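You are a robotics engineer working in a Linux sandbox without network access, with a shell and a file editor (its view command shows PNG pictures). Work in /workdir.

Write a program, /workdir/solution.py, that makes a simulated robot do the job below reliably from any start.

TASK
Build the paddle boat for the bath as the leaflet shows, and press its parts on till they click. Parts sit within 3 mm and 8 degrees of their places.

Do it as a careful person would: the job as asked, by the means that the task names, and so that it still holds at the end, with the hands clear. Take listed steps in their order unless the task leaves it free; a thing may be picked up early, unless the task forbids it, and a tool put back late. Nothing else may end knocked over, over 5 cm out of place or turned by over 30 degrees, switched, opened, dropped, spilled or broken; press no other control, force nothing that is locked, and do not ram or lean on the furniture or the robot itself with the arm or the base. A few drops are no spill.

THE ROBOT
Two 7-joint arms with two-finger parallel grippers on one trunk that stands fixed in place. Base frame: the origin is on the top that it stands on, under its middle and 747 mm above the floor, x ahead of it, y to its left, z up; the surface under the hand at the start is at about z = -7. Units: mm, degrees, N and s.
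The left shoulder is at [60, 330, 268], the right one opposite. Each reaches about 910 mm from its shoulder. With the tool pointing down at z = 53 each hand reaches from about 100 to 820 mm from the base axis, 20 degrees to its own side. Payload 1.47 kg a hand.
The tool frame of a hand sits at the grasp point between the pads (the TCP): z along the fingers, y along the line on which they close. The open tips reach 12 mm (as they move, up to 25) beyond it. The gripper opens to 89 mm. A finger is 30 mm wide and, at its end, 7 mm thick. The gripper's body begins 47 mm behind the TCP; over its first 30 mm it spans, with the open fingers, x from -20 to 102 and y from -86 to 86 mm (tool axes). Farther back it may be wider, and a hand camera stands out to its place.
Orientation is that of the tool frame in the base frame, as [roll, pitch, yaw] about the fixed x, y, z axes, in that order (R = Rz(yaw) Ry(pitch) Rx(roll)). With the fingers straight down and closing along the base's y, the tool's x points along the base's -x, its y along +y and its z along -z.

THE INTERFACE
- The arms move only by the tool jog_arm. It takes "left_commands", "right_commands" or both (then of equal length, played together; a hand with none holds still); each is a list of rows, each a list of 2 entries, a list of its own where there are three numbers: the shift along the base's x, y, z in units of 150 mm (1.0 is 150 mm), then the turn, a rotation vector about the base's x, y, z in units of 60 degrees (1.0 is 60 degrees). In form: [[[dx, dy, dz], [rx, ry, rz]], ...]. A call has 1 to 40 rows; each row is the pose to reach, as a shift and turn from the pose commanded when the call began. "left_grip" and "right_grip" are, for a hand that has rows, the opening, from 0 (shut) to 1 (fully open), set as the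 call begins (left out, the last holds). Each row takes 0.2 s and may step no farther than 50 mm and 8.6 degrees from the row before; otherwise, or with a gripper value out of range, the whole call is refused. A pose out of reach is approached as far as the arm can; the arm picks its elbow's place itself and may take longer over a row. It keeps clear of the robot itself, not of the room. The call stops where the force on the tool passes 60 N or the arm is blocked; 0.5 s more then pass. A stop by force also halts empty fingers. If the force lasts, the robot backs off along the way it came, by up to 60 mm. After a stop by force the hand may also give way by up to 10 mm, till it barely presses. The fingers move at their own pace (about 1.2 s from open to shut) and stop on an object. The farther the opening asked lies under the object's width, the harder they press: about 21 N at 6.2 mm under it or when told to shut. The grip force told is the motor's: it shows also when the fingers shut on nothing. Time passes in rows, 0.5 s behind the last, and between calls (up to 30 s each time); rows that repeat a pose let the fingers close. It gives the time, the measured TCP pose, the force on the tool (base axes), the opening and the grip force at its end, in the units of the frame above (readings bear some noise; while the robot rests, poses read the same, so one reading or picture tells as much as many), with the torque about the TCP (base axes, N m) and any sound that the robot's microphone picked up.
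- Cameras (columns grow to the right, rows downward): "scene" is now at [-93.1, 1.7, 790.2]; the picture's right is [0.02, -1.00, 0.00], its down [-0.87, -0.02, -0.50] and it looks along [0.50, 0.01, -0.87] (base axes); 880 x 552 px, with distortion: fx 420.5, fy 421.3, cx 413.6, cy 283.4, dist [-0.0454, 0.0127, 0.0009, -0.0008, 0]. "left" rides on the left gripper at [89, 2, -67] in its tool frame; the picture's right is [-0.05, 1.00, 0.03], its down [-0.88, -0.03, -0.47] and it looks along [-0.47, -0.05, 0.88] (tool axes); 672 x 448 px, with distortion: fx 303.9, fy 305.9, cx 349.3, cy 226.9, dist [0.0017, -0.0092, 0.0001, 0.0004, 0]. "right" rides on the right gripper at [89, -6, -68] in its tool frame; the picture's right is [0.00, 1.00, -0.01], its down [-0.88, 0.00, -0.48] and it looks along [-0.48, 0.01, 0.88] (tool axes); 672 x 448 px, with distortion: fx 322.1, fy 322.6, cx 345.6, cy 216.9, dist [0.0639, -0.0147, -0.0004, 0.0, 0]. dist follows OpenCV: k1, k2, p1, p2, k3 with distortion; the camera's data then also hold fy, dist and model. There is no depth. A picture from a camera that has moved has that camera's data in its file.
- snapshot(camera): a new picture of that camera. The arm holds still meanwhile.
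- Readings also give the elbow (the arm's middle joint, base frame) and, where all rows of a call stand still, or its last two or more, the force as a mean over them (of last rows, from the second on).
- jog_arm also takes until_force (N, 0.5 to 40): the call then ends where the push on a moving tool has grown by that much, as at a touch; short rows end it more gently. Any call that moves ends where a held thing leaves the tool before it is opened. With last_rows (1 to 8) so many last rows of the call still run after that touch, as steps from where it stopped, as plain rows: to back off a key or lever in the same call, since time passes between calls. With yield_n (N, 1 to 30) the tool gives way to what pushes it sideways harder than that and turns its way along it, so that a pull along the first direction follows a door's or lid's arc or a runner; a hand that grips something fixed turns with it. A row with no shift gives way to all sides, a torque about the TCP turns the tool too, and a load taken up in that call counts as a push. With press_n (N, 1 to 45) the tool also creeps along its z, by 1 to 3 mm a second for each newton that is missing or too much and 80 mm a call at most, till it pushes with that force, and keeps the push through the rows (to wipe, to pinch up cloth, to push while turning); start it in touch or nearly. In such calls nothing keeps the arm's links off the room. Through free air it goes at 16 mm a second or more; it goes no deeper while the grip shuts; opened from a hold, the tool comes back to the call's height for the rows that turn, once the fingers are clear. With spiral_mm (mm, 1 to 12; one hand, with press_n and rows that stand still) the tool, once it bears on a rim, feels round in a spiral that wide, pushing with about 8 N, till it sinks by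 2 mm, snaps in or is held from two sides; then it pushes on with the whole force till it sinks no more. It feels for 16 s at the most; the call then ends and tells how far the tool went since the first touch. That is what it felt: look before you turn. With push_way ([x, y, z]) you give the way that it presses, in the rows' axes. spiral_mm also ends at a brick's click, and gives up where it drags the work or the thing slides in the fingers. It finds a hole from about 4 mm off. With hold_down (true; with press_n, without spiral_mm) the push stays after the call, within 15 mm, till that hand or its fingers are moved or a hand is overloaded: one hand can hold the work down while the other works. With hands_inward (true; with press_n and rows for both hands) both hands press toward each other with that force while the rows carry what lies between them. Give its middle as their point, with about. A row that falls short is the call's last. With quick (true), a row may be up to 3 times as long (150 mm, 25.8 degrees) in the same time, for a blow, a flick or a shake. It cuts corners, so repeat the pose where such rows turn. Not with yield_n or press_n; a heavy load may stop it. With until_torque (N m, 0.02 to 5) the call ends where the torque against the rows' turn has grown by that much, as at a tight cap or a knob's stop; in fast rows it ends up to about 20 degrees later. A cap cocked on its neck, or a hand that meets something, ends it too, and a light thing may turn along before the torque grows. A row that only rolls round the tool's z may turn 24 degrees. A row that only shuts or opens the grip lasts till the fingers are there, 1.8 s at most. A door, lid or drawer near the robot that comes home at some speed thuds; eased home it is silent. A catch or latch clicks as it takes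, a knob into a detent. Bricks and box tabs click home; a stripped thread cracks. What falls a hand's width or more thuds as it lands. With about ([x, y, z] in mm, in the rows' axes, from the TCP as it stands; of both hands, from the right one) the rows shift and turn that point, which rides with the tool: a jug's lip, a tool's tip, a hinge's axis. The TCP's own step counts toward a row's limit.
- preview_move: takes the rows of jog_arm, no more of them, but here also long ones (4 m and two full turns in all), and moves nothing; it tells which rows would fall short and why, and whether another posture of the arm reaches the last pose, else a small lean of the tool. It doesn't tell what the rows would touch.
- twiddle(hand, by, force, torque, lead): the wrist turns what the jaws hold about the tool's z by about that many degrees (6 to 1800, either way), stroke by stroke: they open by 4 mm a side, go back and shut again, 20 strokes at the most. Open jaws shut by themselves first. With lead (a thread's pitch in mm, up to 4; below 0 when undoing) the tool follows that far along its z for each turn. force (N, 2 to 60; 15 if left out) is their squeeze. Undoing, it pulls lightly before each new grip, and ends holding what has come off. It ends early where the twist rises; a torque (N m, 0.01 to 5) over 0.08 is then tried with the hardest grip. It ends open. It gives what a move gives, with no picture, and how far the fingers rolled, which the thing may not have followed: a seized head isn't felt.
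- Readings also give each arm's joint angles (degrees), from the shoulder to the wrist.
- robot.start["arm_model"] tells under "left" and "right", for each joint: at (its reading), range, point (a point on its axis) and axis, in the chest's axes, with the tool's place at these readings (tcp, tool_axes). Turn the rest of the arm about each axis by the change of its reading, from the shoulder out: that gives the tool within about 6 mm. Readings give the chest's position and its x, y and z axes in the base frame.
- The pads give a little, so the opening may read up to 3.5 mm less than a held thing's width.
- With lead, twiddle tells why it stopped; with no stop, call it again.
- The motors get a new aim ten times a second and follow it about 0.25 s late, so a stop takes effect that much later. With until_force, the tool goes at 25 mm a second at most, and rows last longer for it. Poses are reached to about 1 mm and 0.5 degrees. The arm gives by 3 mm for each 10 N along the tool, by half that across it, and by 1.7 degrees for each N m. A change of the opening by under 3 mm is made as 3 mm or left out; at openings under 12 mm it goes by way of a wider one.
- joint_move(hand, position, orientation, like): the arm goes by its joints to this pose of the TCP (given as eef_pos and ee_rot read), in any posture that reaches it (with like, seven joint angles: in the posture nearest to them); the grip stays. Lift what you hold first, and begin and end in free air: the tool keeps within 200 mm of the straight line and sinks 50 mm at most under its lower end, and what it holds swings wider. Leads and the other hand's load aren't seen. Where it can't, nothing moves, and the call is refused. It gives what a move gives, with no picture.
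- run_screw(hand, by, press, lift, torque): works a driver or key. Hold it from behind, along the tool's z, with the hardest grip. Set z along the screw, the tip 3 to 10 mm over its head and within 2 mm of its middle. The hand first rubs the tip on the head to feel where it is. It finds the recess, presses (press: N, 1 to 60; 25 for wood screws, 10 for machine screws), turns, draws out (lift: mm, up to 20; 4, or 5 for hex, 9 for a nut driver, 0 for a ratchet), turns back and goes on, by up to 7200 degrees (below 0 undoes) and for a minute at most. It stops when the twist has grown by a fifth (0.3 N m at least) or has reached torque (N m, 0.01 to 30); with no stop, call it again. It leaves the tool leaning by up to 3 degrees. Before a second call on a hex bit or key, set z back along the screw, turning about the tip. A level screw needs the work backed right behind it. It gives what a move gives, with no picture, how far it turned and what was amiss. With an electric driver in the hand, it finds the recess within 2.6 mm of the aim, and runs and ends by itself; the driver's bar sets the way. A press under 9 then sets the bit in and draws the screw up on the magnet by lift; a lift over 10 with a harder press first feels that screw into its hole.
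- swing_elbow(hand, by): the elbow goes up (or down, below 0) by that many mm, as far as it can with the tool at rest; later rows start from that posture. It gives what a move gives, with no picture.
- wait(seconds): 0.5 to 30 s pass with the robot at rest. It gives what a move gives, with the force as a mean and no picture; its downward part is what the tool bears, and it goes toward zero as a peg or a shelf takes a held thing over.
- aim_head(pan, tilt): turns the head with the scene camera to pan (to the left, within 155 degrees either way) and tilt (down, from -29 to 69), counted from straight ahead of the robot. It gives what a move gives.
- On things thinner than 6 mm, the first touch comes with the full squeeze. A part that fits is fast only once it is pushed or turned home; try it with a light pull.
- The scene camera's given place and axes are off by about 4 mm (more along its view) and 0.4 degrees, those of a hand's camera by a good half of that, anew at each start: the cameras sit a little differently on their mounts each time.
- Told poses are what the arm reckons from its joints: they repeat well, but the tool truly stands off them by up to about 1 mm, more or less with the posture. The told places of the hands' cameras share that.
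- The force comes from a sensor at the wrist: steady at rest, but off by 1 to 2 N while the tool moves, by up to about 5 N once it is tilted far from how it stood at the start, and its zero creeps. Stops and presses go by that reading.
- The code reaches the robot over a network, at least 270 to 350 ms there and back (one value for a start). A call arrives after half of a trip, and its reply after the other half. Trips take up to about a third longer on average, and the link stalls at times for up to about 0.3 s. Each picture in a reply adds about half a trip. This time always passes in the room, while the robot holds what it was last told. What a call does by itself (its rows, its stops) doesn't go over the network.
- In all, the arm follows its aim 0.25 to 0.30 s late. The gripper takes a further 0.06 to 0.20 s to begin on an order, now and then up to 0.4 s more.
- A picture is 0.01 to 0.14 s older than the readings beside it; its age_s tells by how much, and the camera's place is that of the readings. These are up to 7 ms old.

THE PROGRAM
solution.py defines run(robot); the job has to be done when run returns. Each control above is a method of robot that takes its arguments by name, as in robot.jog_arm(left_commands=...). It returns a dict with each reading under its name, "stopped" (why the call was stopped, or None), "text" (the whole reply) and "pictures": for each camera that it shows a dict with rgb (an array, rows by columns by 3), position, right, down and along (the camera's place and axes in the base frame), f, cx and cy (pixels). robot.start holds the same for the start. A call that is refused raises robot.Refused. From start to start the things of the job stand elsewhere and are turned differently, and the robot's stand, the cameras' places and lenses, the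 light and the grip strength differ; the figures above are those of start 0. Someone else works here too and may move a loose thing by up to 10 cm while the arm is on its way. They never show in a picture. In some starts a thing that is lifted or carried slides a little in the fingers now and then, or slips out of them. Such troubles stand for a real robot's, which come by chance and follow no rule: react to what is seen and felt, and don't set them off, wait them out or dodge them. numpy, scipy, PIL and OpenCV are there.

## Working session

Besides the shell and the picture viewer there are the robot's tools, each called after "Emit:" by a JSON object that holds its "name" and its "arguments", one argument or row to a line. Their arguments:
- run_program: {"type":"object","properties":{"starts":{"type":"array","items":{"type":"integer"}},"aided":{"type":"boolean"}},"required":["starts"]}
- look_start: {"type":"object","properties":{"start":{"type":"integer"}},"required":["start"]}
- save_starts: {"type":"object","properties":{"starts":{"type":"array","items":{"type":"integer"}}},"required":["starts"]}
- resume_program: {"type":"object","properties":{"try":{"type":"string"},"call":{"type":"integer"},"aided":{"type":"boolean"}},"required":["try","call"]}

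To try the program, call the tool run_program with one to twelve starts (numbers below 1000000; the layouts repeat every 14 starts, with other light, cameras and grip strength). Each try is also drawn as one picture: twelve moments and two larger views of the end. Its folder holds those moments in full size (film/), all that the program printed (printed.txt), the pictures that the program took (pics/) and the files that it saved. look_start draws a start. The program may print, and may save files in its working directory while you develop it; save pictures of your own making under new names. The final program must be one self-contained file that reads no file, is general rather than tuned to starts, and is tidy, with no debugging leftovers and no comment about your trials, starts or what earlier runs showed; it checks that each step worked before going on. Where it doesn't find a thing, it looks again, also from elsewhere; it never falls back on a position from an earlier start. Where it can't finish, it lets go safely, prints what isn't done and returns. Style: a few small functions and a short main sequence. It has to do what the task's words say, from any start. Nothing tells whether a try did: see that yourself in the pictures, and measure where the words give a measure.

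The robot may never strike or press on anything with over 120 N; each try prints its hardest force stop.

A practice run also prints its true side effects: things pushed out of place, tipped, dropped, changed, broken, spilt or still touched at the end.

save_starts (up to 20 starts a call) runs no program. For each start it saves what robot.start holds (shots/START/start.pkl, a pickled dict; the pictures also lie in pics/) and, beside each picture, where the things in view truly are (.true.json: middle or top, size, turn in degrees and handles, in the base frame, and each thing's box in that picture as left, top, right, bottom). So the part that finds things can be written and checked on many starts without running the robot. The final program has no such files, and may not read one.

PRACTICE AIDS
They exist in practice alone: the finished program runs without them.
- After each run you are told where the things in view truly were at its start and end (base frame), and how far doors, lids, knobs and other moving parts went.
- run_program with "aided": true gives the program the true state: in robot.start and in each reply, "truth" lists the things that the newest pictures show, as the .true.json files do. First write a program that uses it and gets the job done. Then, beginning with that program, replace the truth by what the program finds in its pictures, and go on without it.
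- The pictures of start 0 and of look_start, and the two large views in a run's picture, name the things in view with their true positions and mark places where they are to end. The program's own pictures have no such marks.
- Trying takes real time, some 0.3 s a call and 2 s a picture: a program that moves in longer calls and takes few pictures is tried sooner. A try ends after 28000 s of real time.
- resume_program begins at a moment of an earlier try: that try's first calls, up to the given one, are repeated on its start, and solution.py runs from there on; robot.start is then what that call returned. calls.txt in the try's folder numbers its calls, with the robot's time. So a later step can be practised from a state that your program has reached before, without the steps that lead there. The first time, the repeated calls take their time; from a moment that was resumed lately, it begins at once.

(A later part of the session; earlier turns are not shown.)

Emit:
{"name": "resume_program", "arguments": {
  "try": "022_start25",
  "call": 220,
  "aided": true
}}

```text
start 25: the program ran to its end; ended at 1123 s after 277 calls; force stops 0; side effects: none; picture: runs/024_start25/film.png
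truly, at the start (base frame, mm): boat hull middle [247.0, 390.0, 30.0], turned -87.0 degrees; ballast block middle [182.0, 616.0, 22.0], turned 131.0 degrees; paddle wheel middle [327.0, 207.0, 34.0], turned -85.0 degrees; life ring middle [158.0, 441.0, 12.0], turned 64.0 degrees; boat cabin middle [345.0, 596.0, 27.0], turned -142.0 degrees; axle clip middle [166.0, 343.0, 14.0], turned 53.0 degrees; axle clip middle [167.0, 219.0, 14.0], turned 33.0 degrees; deck vent middle [420.0, 140.0, 17.0], turned -18.0 degrees; deck vent middle [483.0, 216.0, 16.0], turned 29.0 degrees; wheelhouse middle [282.0, 705.0, 23.0], turned 56.0 degrees; smokestack middle [360.0, 727.0, 18.0], turned 89.0 degrees; wheelhouse roof middle [124.0, 670.0, 11.0], turned 19.0 degrees; smokestack crown middle [450.0, 433.0, 14.0], turned -17.0 degrees; duck captain middle [333.0, 370.0, 18.0], turned 12.0 degrees; boat mast middle [425.0, 93.0, 15.0], turned -26.0 degrees; boat flag middle [384.0, 333.0, 14.0], turned 115.0 degrees
truly, at the end (base frame, mm): boat hull middle [307.0, 165.0, 30.0], turned 58.0 degrees; paddle wheel middle [249.0, 66.0, 41.0], turned -123.0 degrees; boat cabin middle [307.0, 165.0, 64.0], turned 58.0 degrees; axle clip middle [217.0, 86.0, 55.0], turned -122.0 degrees; axle clip middle [275.0, 49.0, 55.0], turned 57.0 degrees; deck vent middle [420.0, 140.0, 17.0], turned -18.0 degrees; deck vent middle [483.0, 216.0, 16.0], turned 29.0 degrees; wheelhouse middle [282.0, 705.0, 23.0], turned 56.0 degrees; smokestack middle [360.0, 727.0, 18.0], turned 89.0 degrees; wheelhouse roof middle [124.0, 670.0, 11.0], turned 19.0 degrees; smokestack crown middle [450.0, 433.0, 14.0], turned -17.0 degrees; duck captain middle [333.0, 370.0, 18.0], turned 12.0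 degrees; boat mast middle [425.0, 93.0, 15.0], turned -26.0 degrees; boat flag middle [384.0, 333.0, 14.0], turned 115.0 degrees; bath boat board middle [320.0, 394.0, 3.0], turned -87.0 degrees; teal pajama top middle [336.0, -184.0, 21.0], its own corners (two of the hem, then the upper outer ends) [[362.0, -233.0, 2.0], [330.0, -181.0, 1.0], [396.0, -148.0, 0.0], [224.0, -235.0, 1.0]], the middle of its top edge [298.0, -141.0, 1.0], 22% lying open
022_start25 493.6
376 the clip has turned in the fingers
wall 654 cpu 109 MB 448
```

Emit:
{"name": "resume_program", "arguments": {
  "try": "022_start29",
  "call": 787,
  "aided": true
}}

```text
start 29: the program ran to its end; ended at 2741 s after 583 calls; force stops 0; side effects: none; picture: runs/025_start29/film.png
truly, at the start (base frame, mm): boat hull middle [283.0, 321.0, 31.0], turned -153.0 degrees; paddle wheel middle [506.0, 96.0, 35.0], turned 64.0 degrees; life ring middle [476.0, 353.0, 12.0], turned 19.0 degrees; boat cabin middle [499.0, 465.0, 27.0], turned -165.0 degrees; axle clip middle [396.0, 168.0, 14.0], turned -100.0 degrees; axle clip middle [353.0, 55.0, 14.0], turned -97.0 degrees; deck vent middle [356.0, 139.0, 17.0], turned 47.0 degrees; deck vent middle [209.0, 102.0, 14.0], turned 167.0 degrees; wheelhouse middle [596.0, 606.0, 21.0], turned 168.0 degrees; smokestack middle [373.0, 608.0, 19.0], turned -139.0 degrees; smokestack crown middle [341.0, 462.0, 14.0], turned -66.0 degrees; duck captain middle [430.0, 27.0, 19.0], turned -94.0 degrees; boat mast middle [528.0, 182.0, 15.0], turned -149.0 degrees; boat flag middle [440.0, -55.0, 14.0], turned 104.0 degrees; bath boat board middle [421.0, 290.0, 3.0], turned -102.0 degrees; boat leaflet middle [695.0,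 242.0, 126.0], turned -101.0 degrees
truly, at the end (base frame, mm): boat hull middle [335.0, 105.0, 31.0], turned -101.0 degrees; paddle wheel middle [357.0, 222.0, 42.0], turned 79.0 degrees; life ring middle [340.0, 126.0, 85.0], turned -26.0 degrees; boat cabin middle [335.0, 105.0, 66.0], turned -101.0 degrees; axle clip middle [323.0, 228.0, 57.0], turned 79.0 degrees; axle clip middle [393.0, 215.0, 57.0], turned 79.0 degrees; deck vent middle [371.0, 164.0, 63.0], turned -46.0 degrees; deck vent middle [325.0, 173.0, 63.0], turned 162.0 degrees; wheelhouse middle [331.0, 82.0, 96.0], turned 78.0 degrees; smokestack middle [340.0, 126.0, 104.0], turned 33.0 degrees; wheelhouse roof middle [331.0, 82.0, 114.0], turned -104.0 degrees; smokestack crown middle [340.0, 126.0, 129.0], turned 16.0 degrees; duck captain middle [322.0, 36.0, 68.0], turned -102.0 degrees; boat mast middle [314.0, -3.0, 87.0], turned 32.0 degrees; boat flag middle [317.0, 8.0, 132.0], turned -104.0 degrees; teal pajama top middle [279.0, -271.0, 21.0], its own corners (two of the hem, then the upper outer ends) [[291.0, -325.0, 2.0], [274.0, -266.0, 1.0], [346.0, -252.0, 0.0], [157.0, -289.0, 1.0]], the middle of its top edge [255.0, -219.0, 1.0], 22% lying open
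022_start29 1585.0
955 the flag can't be brought within reach
1183 the flag can't be brought within reach
1286 something is in the way
wall 1179 cpu 201 MB 319
```

Emit:
{"name": "resume_program", "arguments": {
  "try": "022_start21",
  "call": 348,
  "aided": true
}}

```text
start 21: the program ran to its end; ended at 897 s after 76 calls; force stops 0; side effects: none; picture: runs/026_start21/film.png
truly, at the start (base frame, mm): boat hull middle [251.0, 374.0, 25.0], turned -92.0 degrees; ballast block middle [391.0, 516.0, 18.0], turned 41.0 degrees; paddle wheel middle [328.0, 183.0, 29.0], turned 16.0 degrees; life ring middle [351.0, 450.0, 9.0], turned -46.0 degrees; boat cabin middle [196.0, 612.0, 22.0], turned -85.0 degrees; axle clip middle [176.0, 124.0, 8.0], turned 149.0 degrees; axle clip middle [190.0, 281.0, 10.0], turned 69.0 degrees; deck vent middle [173.0, 66.0, 9.0], turned 124.0 degrees; deck vent middle [377.0, 237.0, 13.0], turned 170.0 degrees; wheelhouse middle [474.0, 682.0, 18.0], turned 57.0 degrees; smokestack middle [301.0, 747.0, 8.0], turned 152.0 degrees; wheelhouse roof middle [195.0, 791.0, 3.0], turned -54.0 degrees; smokestack crown middle [125.0, 478.0, 3.0], turned 106.0 degrees; duck captain middle [391.0, 377.0, 14.0], turned 151.0 degrees; boat mast middle [186.0, 213.0, 11.0], turned 99.0 degrees; boat flag middle [428.0, 257.0, 10.0], turned 105.0 degrees
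truly, at the end (base frame, mm): boat hull middle [309.0, 145.0, 25.0], turned 89.0 degrees; ballast block middle [310.0, 144.0, 35.0], turned -91.0 degrees; paddle wheel middle [308.0, 37.0, 36.0], turned 89.0 degrees; life ring middle [352.0, 450.0, 9.0], turned -46.0 degrees; boat cabin middle [309.0, 145.0, 57.0], turned 89.0 degrees; axle clip middle [339.0, 36.0, 49.0], turned -92.0 degrees; axle clip middle [274.0, 37.0, 49.0], turned -92.0 degrees; deck vent middle [173.0, 67.0, 9.0], turned 122.0 degrees; deck vent middle [373.0, 670.0, 19.0], turned 93.0 degrees; wheelhouse middle [475.0, 682.0, 18.0], turned 57.0 degrees; smokestack middle [301.0, 747.0, 8.0], turned 152.0 degrees; wheelhouse roof middle [195.0, 791.0, 3.0], turned -54.0 degrees; smokestack crown middle [125.0, 478.0, 3.0], turned 106.0 degrees; duck captain middle [391.0, 377.0, 14.0], turned 151.0 degrees; boat mast middle [186.0, 213.0, 11.0], turned 99.0 degrees; boat flag middle [429.0, 255.0, 8.0], turned 106.0 degrees
022_start21 737.1
wall 208 cpu 15 MB 282
```

```bash
cd /workdir; ls; wc -l src/*.py; python3 dev/digest.py 024_start25 025_start29 026_start21 2>&1 | head -150
```

```text
build.sh
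dev
mont.py
pics
runs
shots
solution.py
src
src_011
src_014
src_016
src_018
src_021
src_022
start0
truth.py
v
   78 src/a_geometry.py
  100 src/b_shapes.py
  124 src/c_parts.py
  142 src/d_views.py
  154 src/e_finding.py
  136 src/f_arm.py
   96 src/g_hand.py
  179 src/h_bench.py
  113 src/i_moving.py
  205 src/j_survey.py
  190 src/k_grasps.py
  342 src/l_skills.py
 1859 total
== 024_start25
240 clip r227 61/30 held0.51[-0.7  0.   0.2]
277 clip l93 40/50
309 clip r26 0/0 | (0.0,0.1)z0.8 a0.3 snap3N z-0.5
351 clip r89 20/20 held0.80[-0.5 -0.   4.8] | (0.0,-0.3)z3.8 @[ 2.9 -0.6 -1.9] !!the clip has turned in the fingers  held0.25[0. 0. 0.]
463 clip r29 37/0 | (-0.3,0.6)z2.1 a1.3 snap3N z-1.8
== 025_start29
791 flag r207 4/70
817 flag r432 3/70
841 flag r657 2/70
865 flag r882 3/70
889 flag r1107 2/70
913 flag r1332 2/70
937 flag r1557 2/70 !!the flag can't be brought within reach 
973 flag r214 3/70
1005 flag r435 3/70
1037 flag r659 3/70
1069 flag r884 3/70
1101 flag r1107 3/70
1133 flag r1341 3/70
1165 flag r1564 3/70 !!the flag can't be brought within reach 
1201 flag l221 12/60
1235 flag r389 23/70
1269 flag l571 27/70 held0.43[0.1 0.  1.7] STOP !!something is in the way 
1317 flag l62 38/40 held0.49[ 0.9 -0.1  0.3]
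1347 flag l10 0/0 | (0.0,-0.3)z1.1 a0.5 snap4N z0.4
== 026_start21
354 clip r25 11/20
376 clip r21 0/1 | (0.4,0.4)z5.7 @[ 0.2 -1.4  2.1] a1.0 HOME snap22N [ 0.  -0.5 -2.2]
```

```bash
cd /workdir; cat src/a_geometry.py src/b_shapes.py src/c_parts.py
```

```text
"""Builds the paddle boat: finds each part by its shape, stands it up if need be, and presses it on.

Lengths are in mm. A pose is a 4x4 matrix. A part's origin is under its middle, with z up as it is
fitted and x toward the bow.
"""
import copy
import functools
import itertools
from collections import namedtuple
from contextlib import contextmanager, nullcontext, suppress

import cv2
import numpy as np
from scipy import ndimage
from scipy.optimize import least_squares
from scipy.sparse.csgraph import dijkstra
from scipy.spatial import ConvexHull, cKDTree
from scipy.spatial.distance import cdist
from scipy.spatial.transform import Rotation

HANDS = ("left", "right")
UP = np.array([0.0, 0.0, 1.0])
inverse, norm = np.linalg.inv, np.linalg.norm


class Failed(Exception):
    """A step did not work."""


# ---------------------------------------------------------------- poses

def unit(v):
    v = np.asarray(v, float)
    return v / np.maximum(norm(v, axis=-1, keepdims=True), 1e-9)


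def pose(place=(0, 0, 0), turn=(0, 0, 0)):
    """The pose at a place, turned by a rotation vector in degrees."""
    out = np.eye(4)
    out[:3, :3] = cv2.Rodrigues(np.radians(np.asarray(turn, float)))[0]
    out[:3, 3] = place
    return out


def yawed(angle):
    return pose(turn=(0, 0, angle))


def apply(at, points):
    return np.asarray(points, float) @ at[:3, :3].T + at[:3, 3]


def between(a, b):
    """The shift and the turn that lead from pose a to pose b."""
    turn = Rotation.from_matrix(b[:3, :3] @ a[:3, :3].T).as_rotvec(degrees=True)
    return b[:3, 3] - a[:3, 3], turn


def apart(a, b):
    return tuple(norm(v) for v in between(a, b))


def lean(at):
    """Degrees between a pose's z and the vertical."""
    return np.degrees(np.arccos(np.clip(at[..., 2, 2], -1, 1)))


def levelled(at):
    return pose(at[:3, 3]) @ yawed(np.degrees(np.arctan2(at[1, 0], at[0, 0])))


def grid(*axes):
    return np.stack(np.meshgrid(*axes, indexing="ij"), -1).reshape(-1, len(axes)).astype(float)


def draw_by_weight(weights, count):
    """So many indices, spread evenly by weight."""
    return np.searchsorted(np.cumsum(weights), (np.arange(count) + 0.5) / count * np.sum(weights))


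# ---------------------------------------------------------------- shapes

BLUE, RED, ORANGE, YELLOW, GREEN, WHITE, GREY, BLACK, BOARD, ANY = range(10)


def loft(core, out, profile, colour):
    """A solid as a stack of rings; each step of the profile is (offset, z) or (offset, z, colour).

    A profile that ends where it began is a hoop; any other gets flat ends.
    """
    rings = [np.c_[core + out * step[0], np.full(len(out), step[1])] for step in profile]
    colours = [step[2] if len(step) > 2 else colour for step in profile]
    if profile[0] == profile[-1]:
        return np.array(rings), colours[1:]
    ends = [np.broadcast_to(ring.mean(0), ring.shape) for ring in (rings[0], rings[-1])]
    return np.array([ends[0], *rings, ends[1]]), colours + colours[-1:]


def circle(degrees):
    return np.c_[np.cos(np.radians(degrees)), np.sin(np.radians(degrees))]


def lathe(profile, colour, x=0, y=0):
    return loft(np.array([x, y]), circle(np.arange(0, 360, 12)), profile, colour)


def block(length, width, profile, colour, corner=1.0, x=0, y=0):
    signs = np.repeat([[1, 1], [-1, 1], [-1, -1], [1, -1]], 3, 0)
    out = circle(np.add.outer([0, 90, 180, 270], [0, 45, 90]).ravel())
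    core = signs * [length / 2 - corner, width / 2 - corner] + out * corner + [x, y]
    return loft(core, signs, profile, colour)


def peg(size, low, high, chamfer=1.0):
    return [(size, low), (size, high - chamfer), (size - chamfer, high)]


def socket(size, depth):
    return [(size, depth, ANY), (size, 0, ANY)]


def arc(radius, z, across, up, degrees):
    return [(round(radius + across * c, 3), round(z + up * s, 3)) for c, s in circle(degrees)]


def moved(solid, place=(0, 0, 0), turn=(0, 0, 0)):
    return apply(pose(place, turn), solid[0]), solid[1]


class Shape:
    """The faces of some solids, with points spread over their edges and their skin."""

    def __init__(self, solids, scale=1.0):
        faces, edges = zip(*(self.mesh(rings * scale, colours) for rings, colours in solids))
        self.faces, self.normals, colours = (np.concatenate(v) for v in zip(*faces))
        start, run, sides, marked = (np.concatenate(v) for v in zip(*edges))
        corners = self.faces.reshape(-1, 3)
        self.middle = (corners.min(0) + corners.max(0)) / 2
        self.radius = norm(corners - self.middle, axis=1).max()
        self.corners = np.unique(corners.round(2), axis=0)
        length = norm(run, axis=1)
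        count = np.ceil(length / np.clip(self.radius / 20, 1, 2.5)).astype(int)
        i = np.repeat(np.arange(len(count)), count)
        share = (np.arange(len(i)) - (np.cumsum(count) - count)[i] + 0.5) / count[i]
        self.edge, self.edge_run = start[i] + run[i] * share[:, None], unit(run[i])
        self.edge_sides, self.edge_marked, self.edge_length = sides[i], marked[i], length[i] / count[i]
        self.edge_sharp = (sides[i, 0] * sides[i, 1]).sum(1) < 0.75
        self.spread_skin(colours)
        self.planes = ConvexHull(self.corners).equations

    def holds(self, points, margin=0):
        """Which points lie within the shape's convex hull."""
        return (points @ self.planes[:, :3].T + self.planes[:, 3]).max(1) < margin

    @staticmethod
    def mesh(rings, colours):
        ahead = np.roll(rings, -1, 1)
        normals = unit(np.cross(ahead[1:] - rings[:-1], rings[1:] - ahead[:-1]))
        tint = np.repeat(np.array(colours)[:, None], rings.shape[1], 1)
        faces = np.concatenate([np.stack([rings[:-1], ahead[:-1], ahead[1:]], 2),
                                np.stack([rings[:-1], ahead[1:], rings[1:]], 2)]).reshape(-1, 3, 3)
        real = norm(np.cross(faces[:, 1] - faces[:, 0], faces[:, 2] - faces[:, 0]), axis=1) > 1e-3
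        own = np.r_[normals, normals].reshape(-1, 3)
        neighbour = np.r_[np.roll(normals, 1, 0), np.roll(normals, 1, 1)].reshape(-1, 3)
        start = np.r_[rings[:-1], rings[:-1]].reshape(-1, 3)
        run = np.r_[ahead[:-1], rings[1:]].reshape(-1, 3) - start
        marked = np.r_[tint != np.roll(tint, 1, 0), np.zeros(tint.shape, bool)].ravel()
        return ((faces[real], own[real], np.r_[tint, tint].ravel()[real]),
                (start, run, np.stack([own, neighbour], 1), marked))

    def spread_skin(self, colours):
        sides = self.faces[:, 1:] - self.faces[:, :1]
        area = np.cumsum(norm(np.cross(sides[:, 0], sides[:, 1]), axis=1) / 2)
        i = np.searchsorted(area, np.arange(0, area[-1], 0.5))
        mix = np.random.default_rng(0).dirichlet([1, 1, 1], len(i))
        self.dust = np.einsum("nk,nkj->nj", mix, self.faces[i])
        some = slice(None, None, min(len(i) // 300, 50))
        self.skin, self.skin_normals, self.skin_colours = self.dust[some], self.normals[i[some]], colours[i[some]]


# ---------------------------------------------------------------- the kit, at its nominal size

def hull_solids():
    half = [(-75.2, 40), (60, 40), (95, 30), (118, 14.2)]
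    deck = np.array([(x, -y) for x, y in half] + [(126.2, 0)] + half[::-1])
    sides = [(-7.6, 0, RED), (0, 18, RED), (0, 35.2), (-0.5, 36)]
    hatch = [(0, z) for z in (36, 40.4, 41.2, 41.2, 39.7, 18)]
    rings, colours = loft(deck, (deck - [4, 0]) / [79, 40], sides + hatch, BLUE)
    limits = np.array([(39, 22.7), (39, 22.7), (38.2, 21.9), (26.3, 14.3)] + [(24.8, 12.8)] * 3)[:, None]
    rings[5:, :, :2] = np.clip(rings[5:, :, :2], -limits, limits)
    studs = [lathe(peg(4.4, 36, 44), BLUE, x, y) for x, y in ((-61.4, 22.1), (-61.4, -22.1), (66.1, 0), (103.3, 0))]
    arms = [block(54.3, 10.7, peg(0, 18.8, 29.9, 0.6), BLUE, 0.7, -99.15, y) for y in (-33.6, 33.6)]
    prongs = [block(5.3, 9, peg(0, 29.9, 46), BLUE, 1, x, y) for x in (-119.9, -105.3) for y in (-33.6, 33.6)]
    return [(rings, colours), *studs, *arms, *prongs]


def wheel_solids():
    rims = [lathe([(22, a), (27.8, a), (27.8, a + 2.6), (22, a + 2.6), (22, a)], YELLOW) for a in (-22, 19.4)]
    paddles = [moved(block(53.2, 2.6, [(0, -20.4), (0, 20.4)], YELLOW, 0.2), turn=(0, 0, a)) for a in (0, 60, 120)]
    return [moved(s, (0, 0, 27.8), (90, 0, 0)) for s in (*rims, *paddles, lathe([(4.1, -39), (4.1, 39)], WHITE))]


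def porthole(radius, x, z, width):
    return moved(lathe([(radius, -width / 2 - 0.1), (radius, width / 2 + 0.1)], ANY), (x, 0, z), (90, 0, 0))


def pennant():
    corners = np.array([(-6, 4.3), (-6, 22.6), (-30.5, 13.9)])
    return moved(loft(corners, 0 * corners, [(0, -0.4), (0, 0.4)], GREEN), turn=(90, 0, 0))


BEAK = lathe(arc(0, 28.9, 5.4, 2.2, np.arange(-75, 76, 30)), ORANGE, 9.7)
SOLIDS = {
    "hull": hull_solids(),
    "cabin": [block(86, 53, socket(-3.5, 14) + peg(0, 0, 32), WHITE, 5), lathe(peg(6.9, 32, 40), WHITE, -21),
              block(26, 30, peg(0, 32, 39), WHITE, 2, 22), *(porthole(5, x, 18.6, 53) for x in (-27, -9, 9, 27))],
    "wheel": wheel_solids(),
    "wheelhouse": [block(34, 38, socket(-3.5, 7) + peg(0, 0, 26), GREEN, 3.6),
                   block(26, 30, peg(0, 26, 32), GREEN, 2), porthole(7.2, 0, 15.5, 38)],
    "roof": [block(40, 46, socket(-6.5, 7) + [(0, 0), (0, 12), (-2.5, 14)], RED, 3)],
    "ballast": [block(48.6, 24.7, [(-1, 0)] + peg(0, 1, 31), GREY, 1.8)],
    "ring": [lathe(arc(17.2, 5.9, 4.5, 5.9, np.arange(0, 361, 20)), ORANGE)],
    "duck": [lathe(socket(4.8, 9) + [(12.5, 0), (12.5, 19), (11, 22.4)], YELLOW),
             lathe(arc(0, 30.9, 10.6, 10.6, np.arange(-60, 61, 20)), YELLOW), lathe(peg(7.5, 38.4, 44), BLUE),
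             BEAK, *(lathe(arc(0, 33.9, 1.4, 1.4, np.arange(-75, 76, 30)), BLACK, 8.6, y) for y in (-5.1, 5.1))],
    "stack": [lathe(socket(7.4, 8) + peg(12.1, 0, 40, 0.7) + peg(7.1, 40, 47), YELLOW)],
    "mast": [lathe(socket(5, 9) + peg(10.5, 0, 15.6) + [(6.1, 15.6), (6.1, 69.3)] + peg(4.1, 69.3, 80), WHITE)],
    "vent": [lathe(socket(5.2, 9) + [(8.5, 0), (8.5, 23.7)], WHITE),
             lathe([(8.5, 23.7), (11.2, 25.7), (11.2, 29.7), (8.7, 32.5), (3.8, 34)], ORANGE)],
    "crown": [lathe(socket(7.5, 8) + [(14.4, 0), (14.4, 14.3), (10.1, 15), (1, 15, GREY)], BLACK)],
    "flag": [lathe(socket(4.8, 9) + peg(7.9, 0, 24, 0.7), GREEN), pennant()],
    "clip": [block(27, 16, socket(-3, 8) + peg(0, 0, 15, 0.7), RED, 1.5)],
}


def faces(way, width, half, low, high, aside=0, cost=0):
    """A hold on two sides, with the jaws closing at some angle about z, or at any if that is None."""
    points = grid(np.linspace(-half, half, 9), np.linspace(low, high, 9))
    return Hold(way, pose((0, aside, 0)), width, points, cost)


def ends(length, radius):
    """A hold on the top and the bottom."""
    return Hold(0, pose(UP * length / 2, (90, 0, 0)), length, radius * circle(np.arange(0, 360, 10)))


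def axle_end(side, angle):
    """A hold on one end of the wheel's axle, with the jaws closing at some angle about it."""
    return Hold(0, pose((32 * side, 0, 27.8), (angle, 0, 0)), 8.2, grid(range(-4, 5), [0]), cost=100, slope=1)


# A hold: its angle about z, a frame along whose y the jaws close, the width between them, the points
# (x, z) that a pad can touch, a cost if it is a makeshift, and how steeply the jaws may close.
Hold = namedtuple("Hold", "way frame width points cost slope", defaults=[0, 0.45])
# A kind of part: the degrees about z after which it looks the same (0: round), each (tilt, roll) in
# which it usually rests, those that it takes only after a fall, and its holds.
Kind = namedtuple("Kind", "turn rests rare holds")
UPRIGHT, TIPPED = [(0, 0)], [(180, 0), (90, 0), (90, 90)]
KINDS = {
    "hull": Kind(360, UPRIGHT, [], [faces(90, 27.2, 8, 22, 35, aside) for aside in (-26.4, 26.4)]),
    "cabin": Kind(360, UPRIGHT, TIPPED + [(90, 180), (90, 270)], [faces(90, 53, 14, 8, 31)]),
    "wheel": Kind(180, [(tilt, 0) for tilt in (-15, 0, 15, 30)], [(54, 90)],
                  [Hold(90, pose(), 44, 26.5 * circle(np.arange(0, 360, 10)) + [0, 27.8]),
                   *(axle_end(side, angle) for side in (-1, 1) for angle in range(0, 180, 10))]),
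    "wheelhouse": Kind(180, UPRIGHT, TIPPED, [faces(0, 34, 14, 3, 25), faces(90, 38, 13, 3, 25)]),
    "roof": Kind(180, UPRIGHT, TIPPED, [faces(0, 40, 14, 1, 12), faces(90, 46, 14, 1, 12)]),
    "ballast": Kind(180, UPRIGHT, TIPPED[1:], [faces(90, 24.6, 14, 14, 30), faces(0, 48.7, 10, 14, 30)]),
    "ring": Kind(0, UPRIGHT, [], [faces(None, 42.5, 0, 4, 8)]),
    "duck": Kind(360, [(98, roll) for roll in range(0, 360, 45)] + UPRIGHT, [],
                 [faces(None, 24.8, 0, 1, 19), faces(None, 28.4, 0, 1, 19, cost=20), ends(44, 6)]),
    "stack": Kind(0, [(90, 0)] + UPRIGHT, [], [faces(None, 24, 0, 14, 39), ends(47, 6)]),
    "mast": Kind(0, [(94.7, 0)] + UPRIGHT, [],
                 [faces(None, 12.2, 0, 22, 42), faces(None, 12.2, 0, 42, 62), faces(None, 21, 0, 1, 14)]),
    "vent": Kind(0, [(83.5, 0)] + UPRIGHT, [], [faces(None, 22.8, 0, 23.6, 28.2), ends(34, 4)]),
    "crown": Kind(0, UPRIGHT, TIPPED[:2], [faces(None, 28.8, 0, 1, 14)]),
    "flag": Kind(360, [(90, 0), (90, 96), (90, 264)] + UPRIGHT, TIPPED[:1], [faces(90, 15.8, 0, 2, 23), ends(24, 7)]),
    "clip": Kind(180, UPRIGHT, TIPPED, [faces(0, 27, 6.5, 1, 14), faces(90, 16, 12, 1, 14)]),
}

# The leaflet's steps in their order: the part, its place on the hull, over how many mm it slides on,
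# and, if it has no catch to click, how high over its place it is let go.
Step = namedtuple("Step", "name place travel drop", defaults=[0])
STEPS = [
    Step("ballast", (0, 0, 18), 23, 4),
    Step("cabin", (0, 0, 36), 13),
    Step("wheel", (-112.6, 0, 6.2), 16, 1),
    Step("clip", (-112.6, 33.6, 40), 6),
    Step("clip", (-112.6, -33.6, 40), 6),
    Step("vent", (-61.4, 22.1, 36), 8),
    Step("vent", (-61.4, -22.1, 36), 8),
    Step("stack", (-21, 0, 68), 8),
    Step("wheelhouse", (22, 0, 68), 7),
    Step("ring", (-21, 0, 68), 47, 3),
    Step("crown", (-21, 0, 108), 7),
    Step("roof", (22, 0, 94), 6),
    Step("duck", (66.1, 0, 36), 8),
    Step("mast", (103.3, 0, 36), 8),
    Step("flag", (103.3, 0, 105.3), 11),
]
FOREDECK = np.array([84.7, 0, 36])
BOARD_SIZE = np.array([670, 330, 7])
LEAFLET = Shape([moved(block(420, 297, [(0, -2), (0, 0)], ANY, y=148.5), turn=(60, 0, 0))])
```

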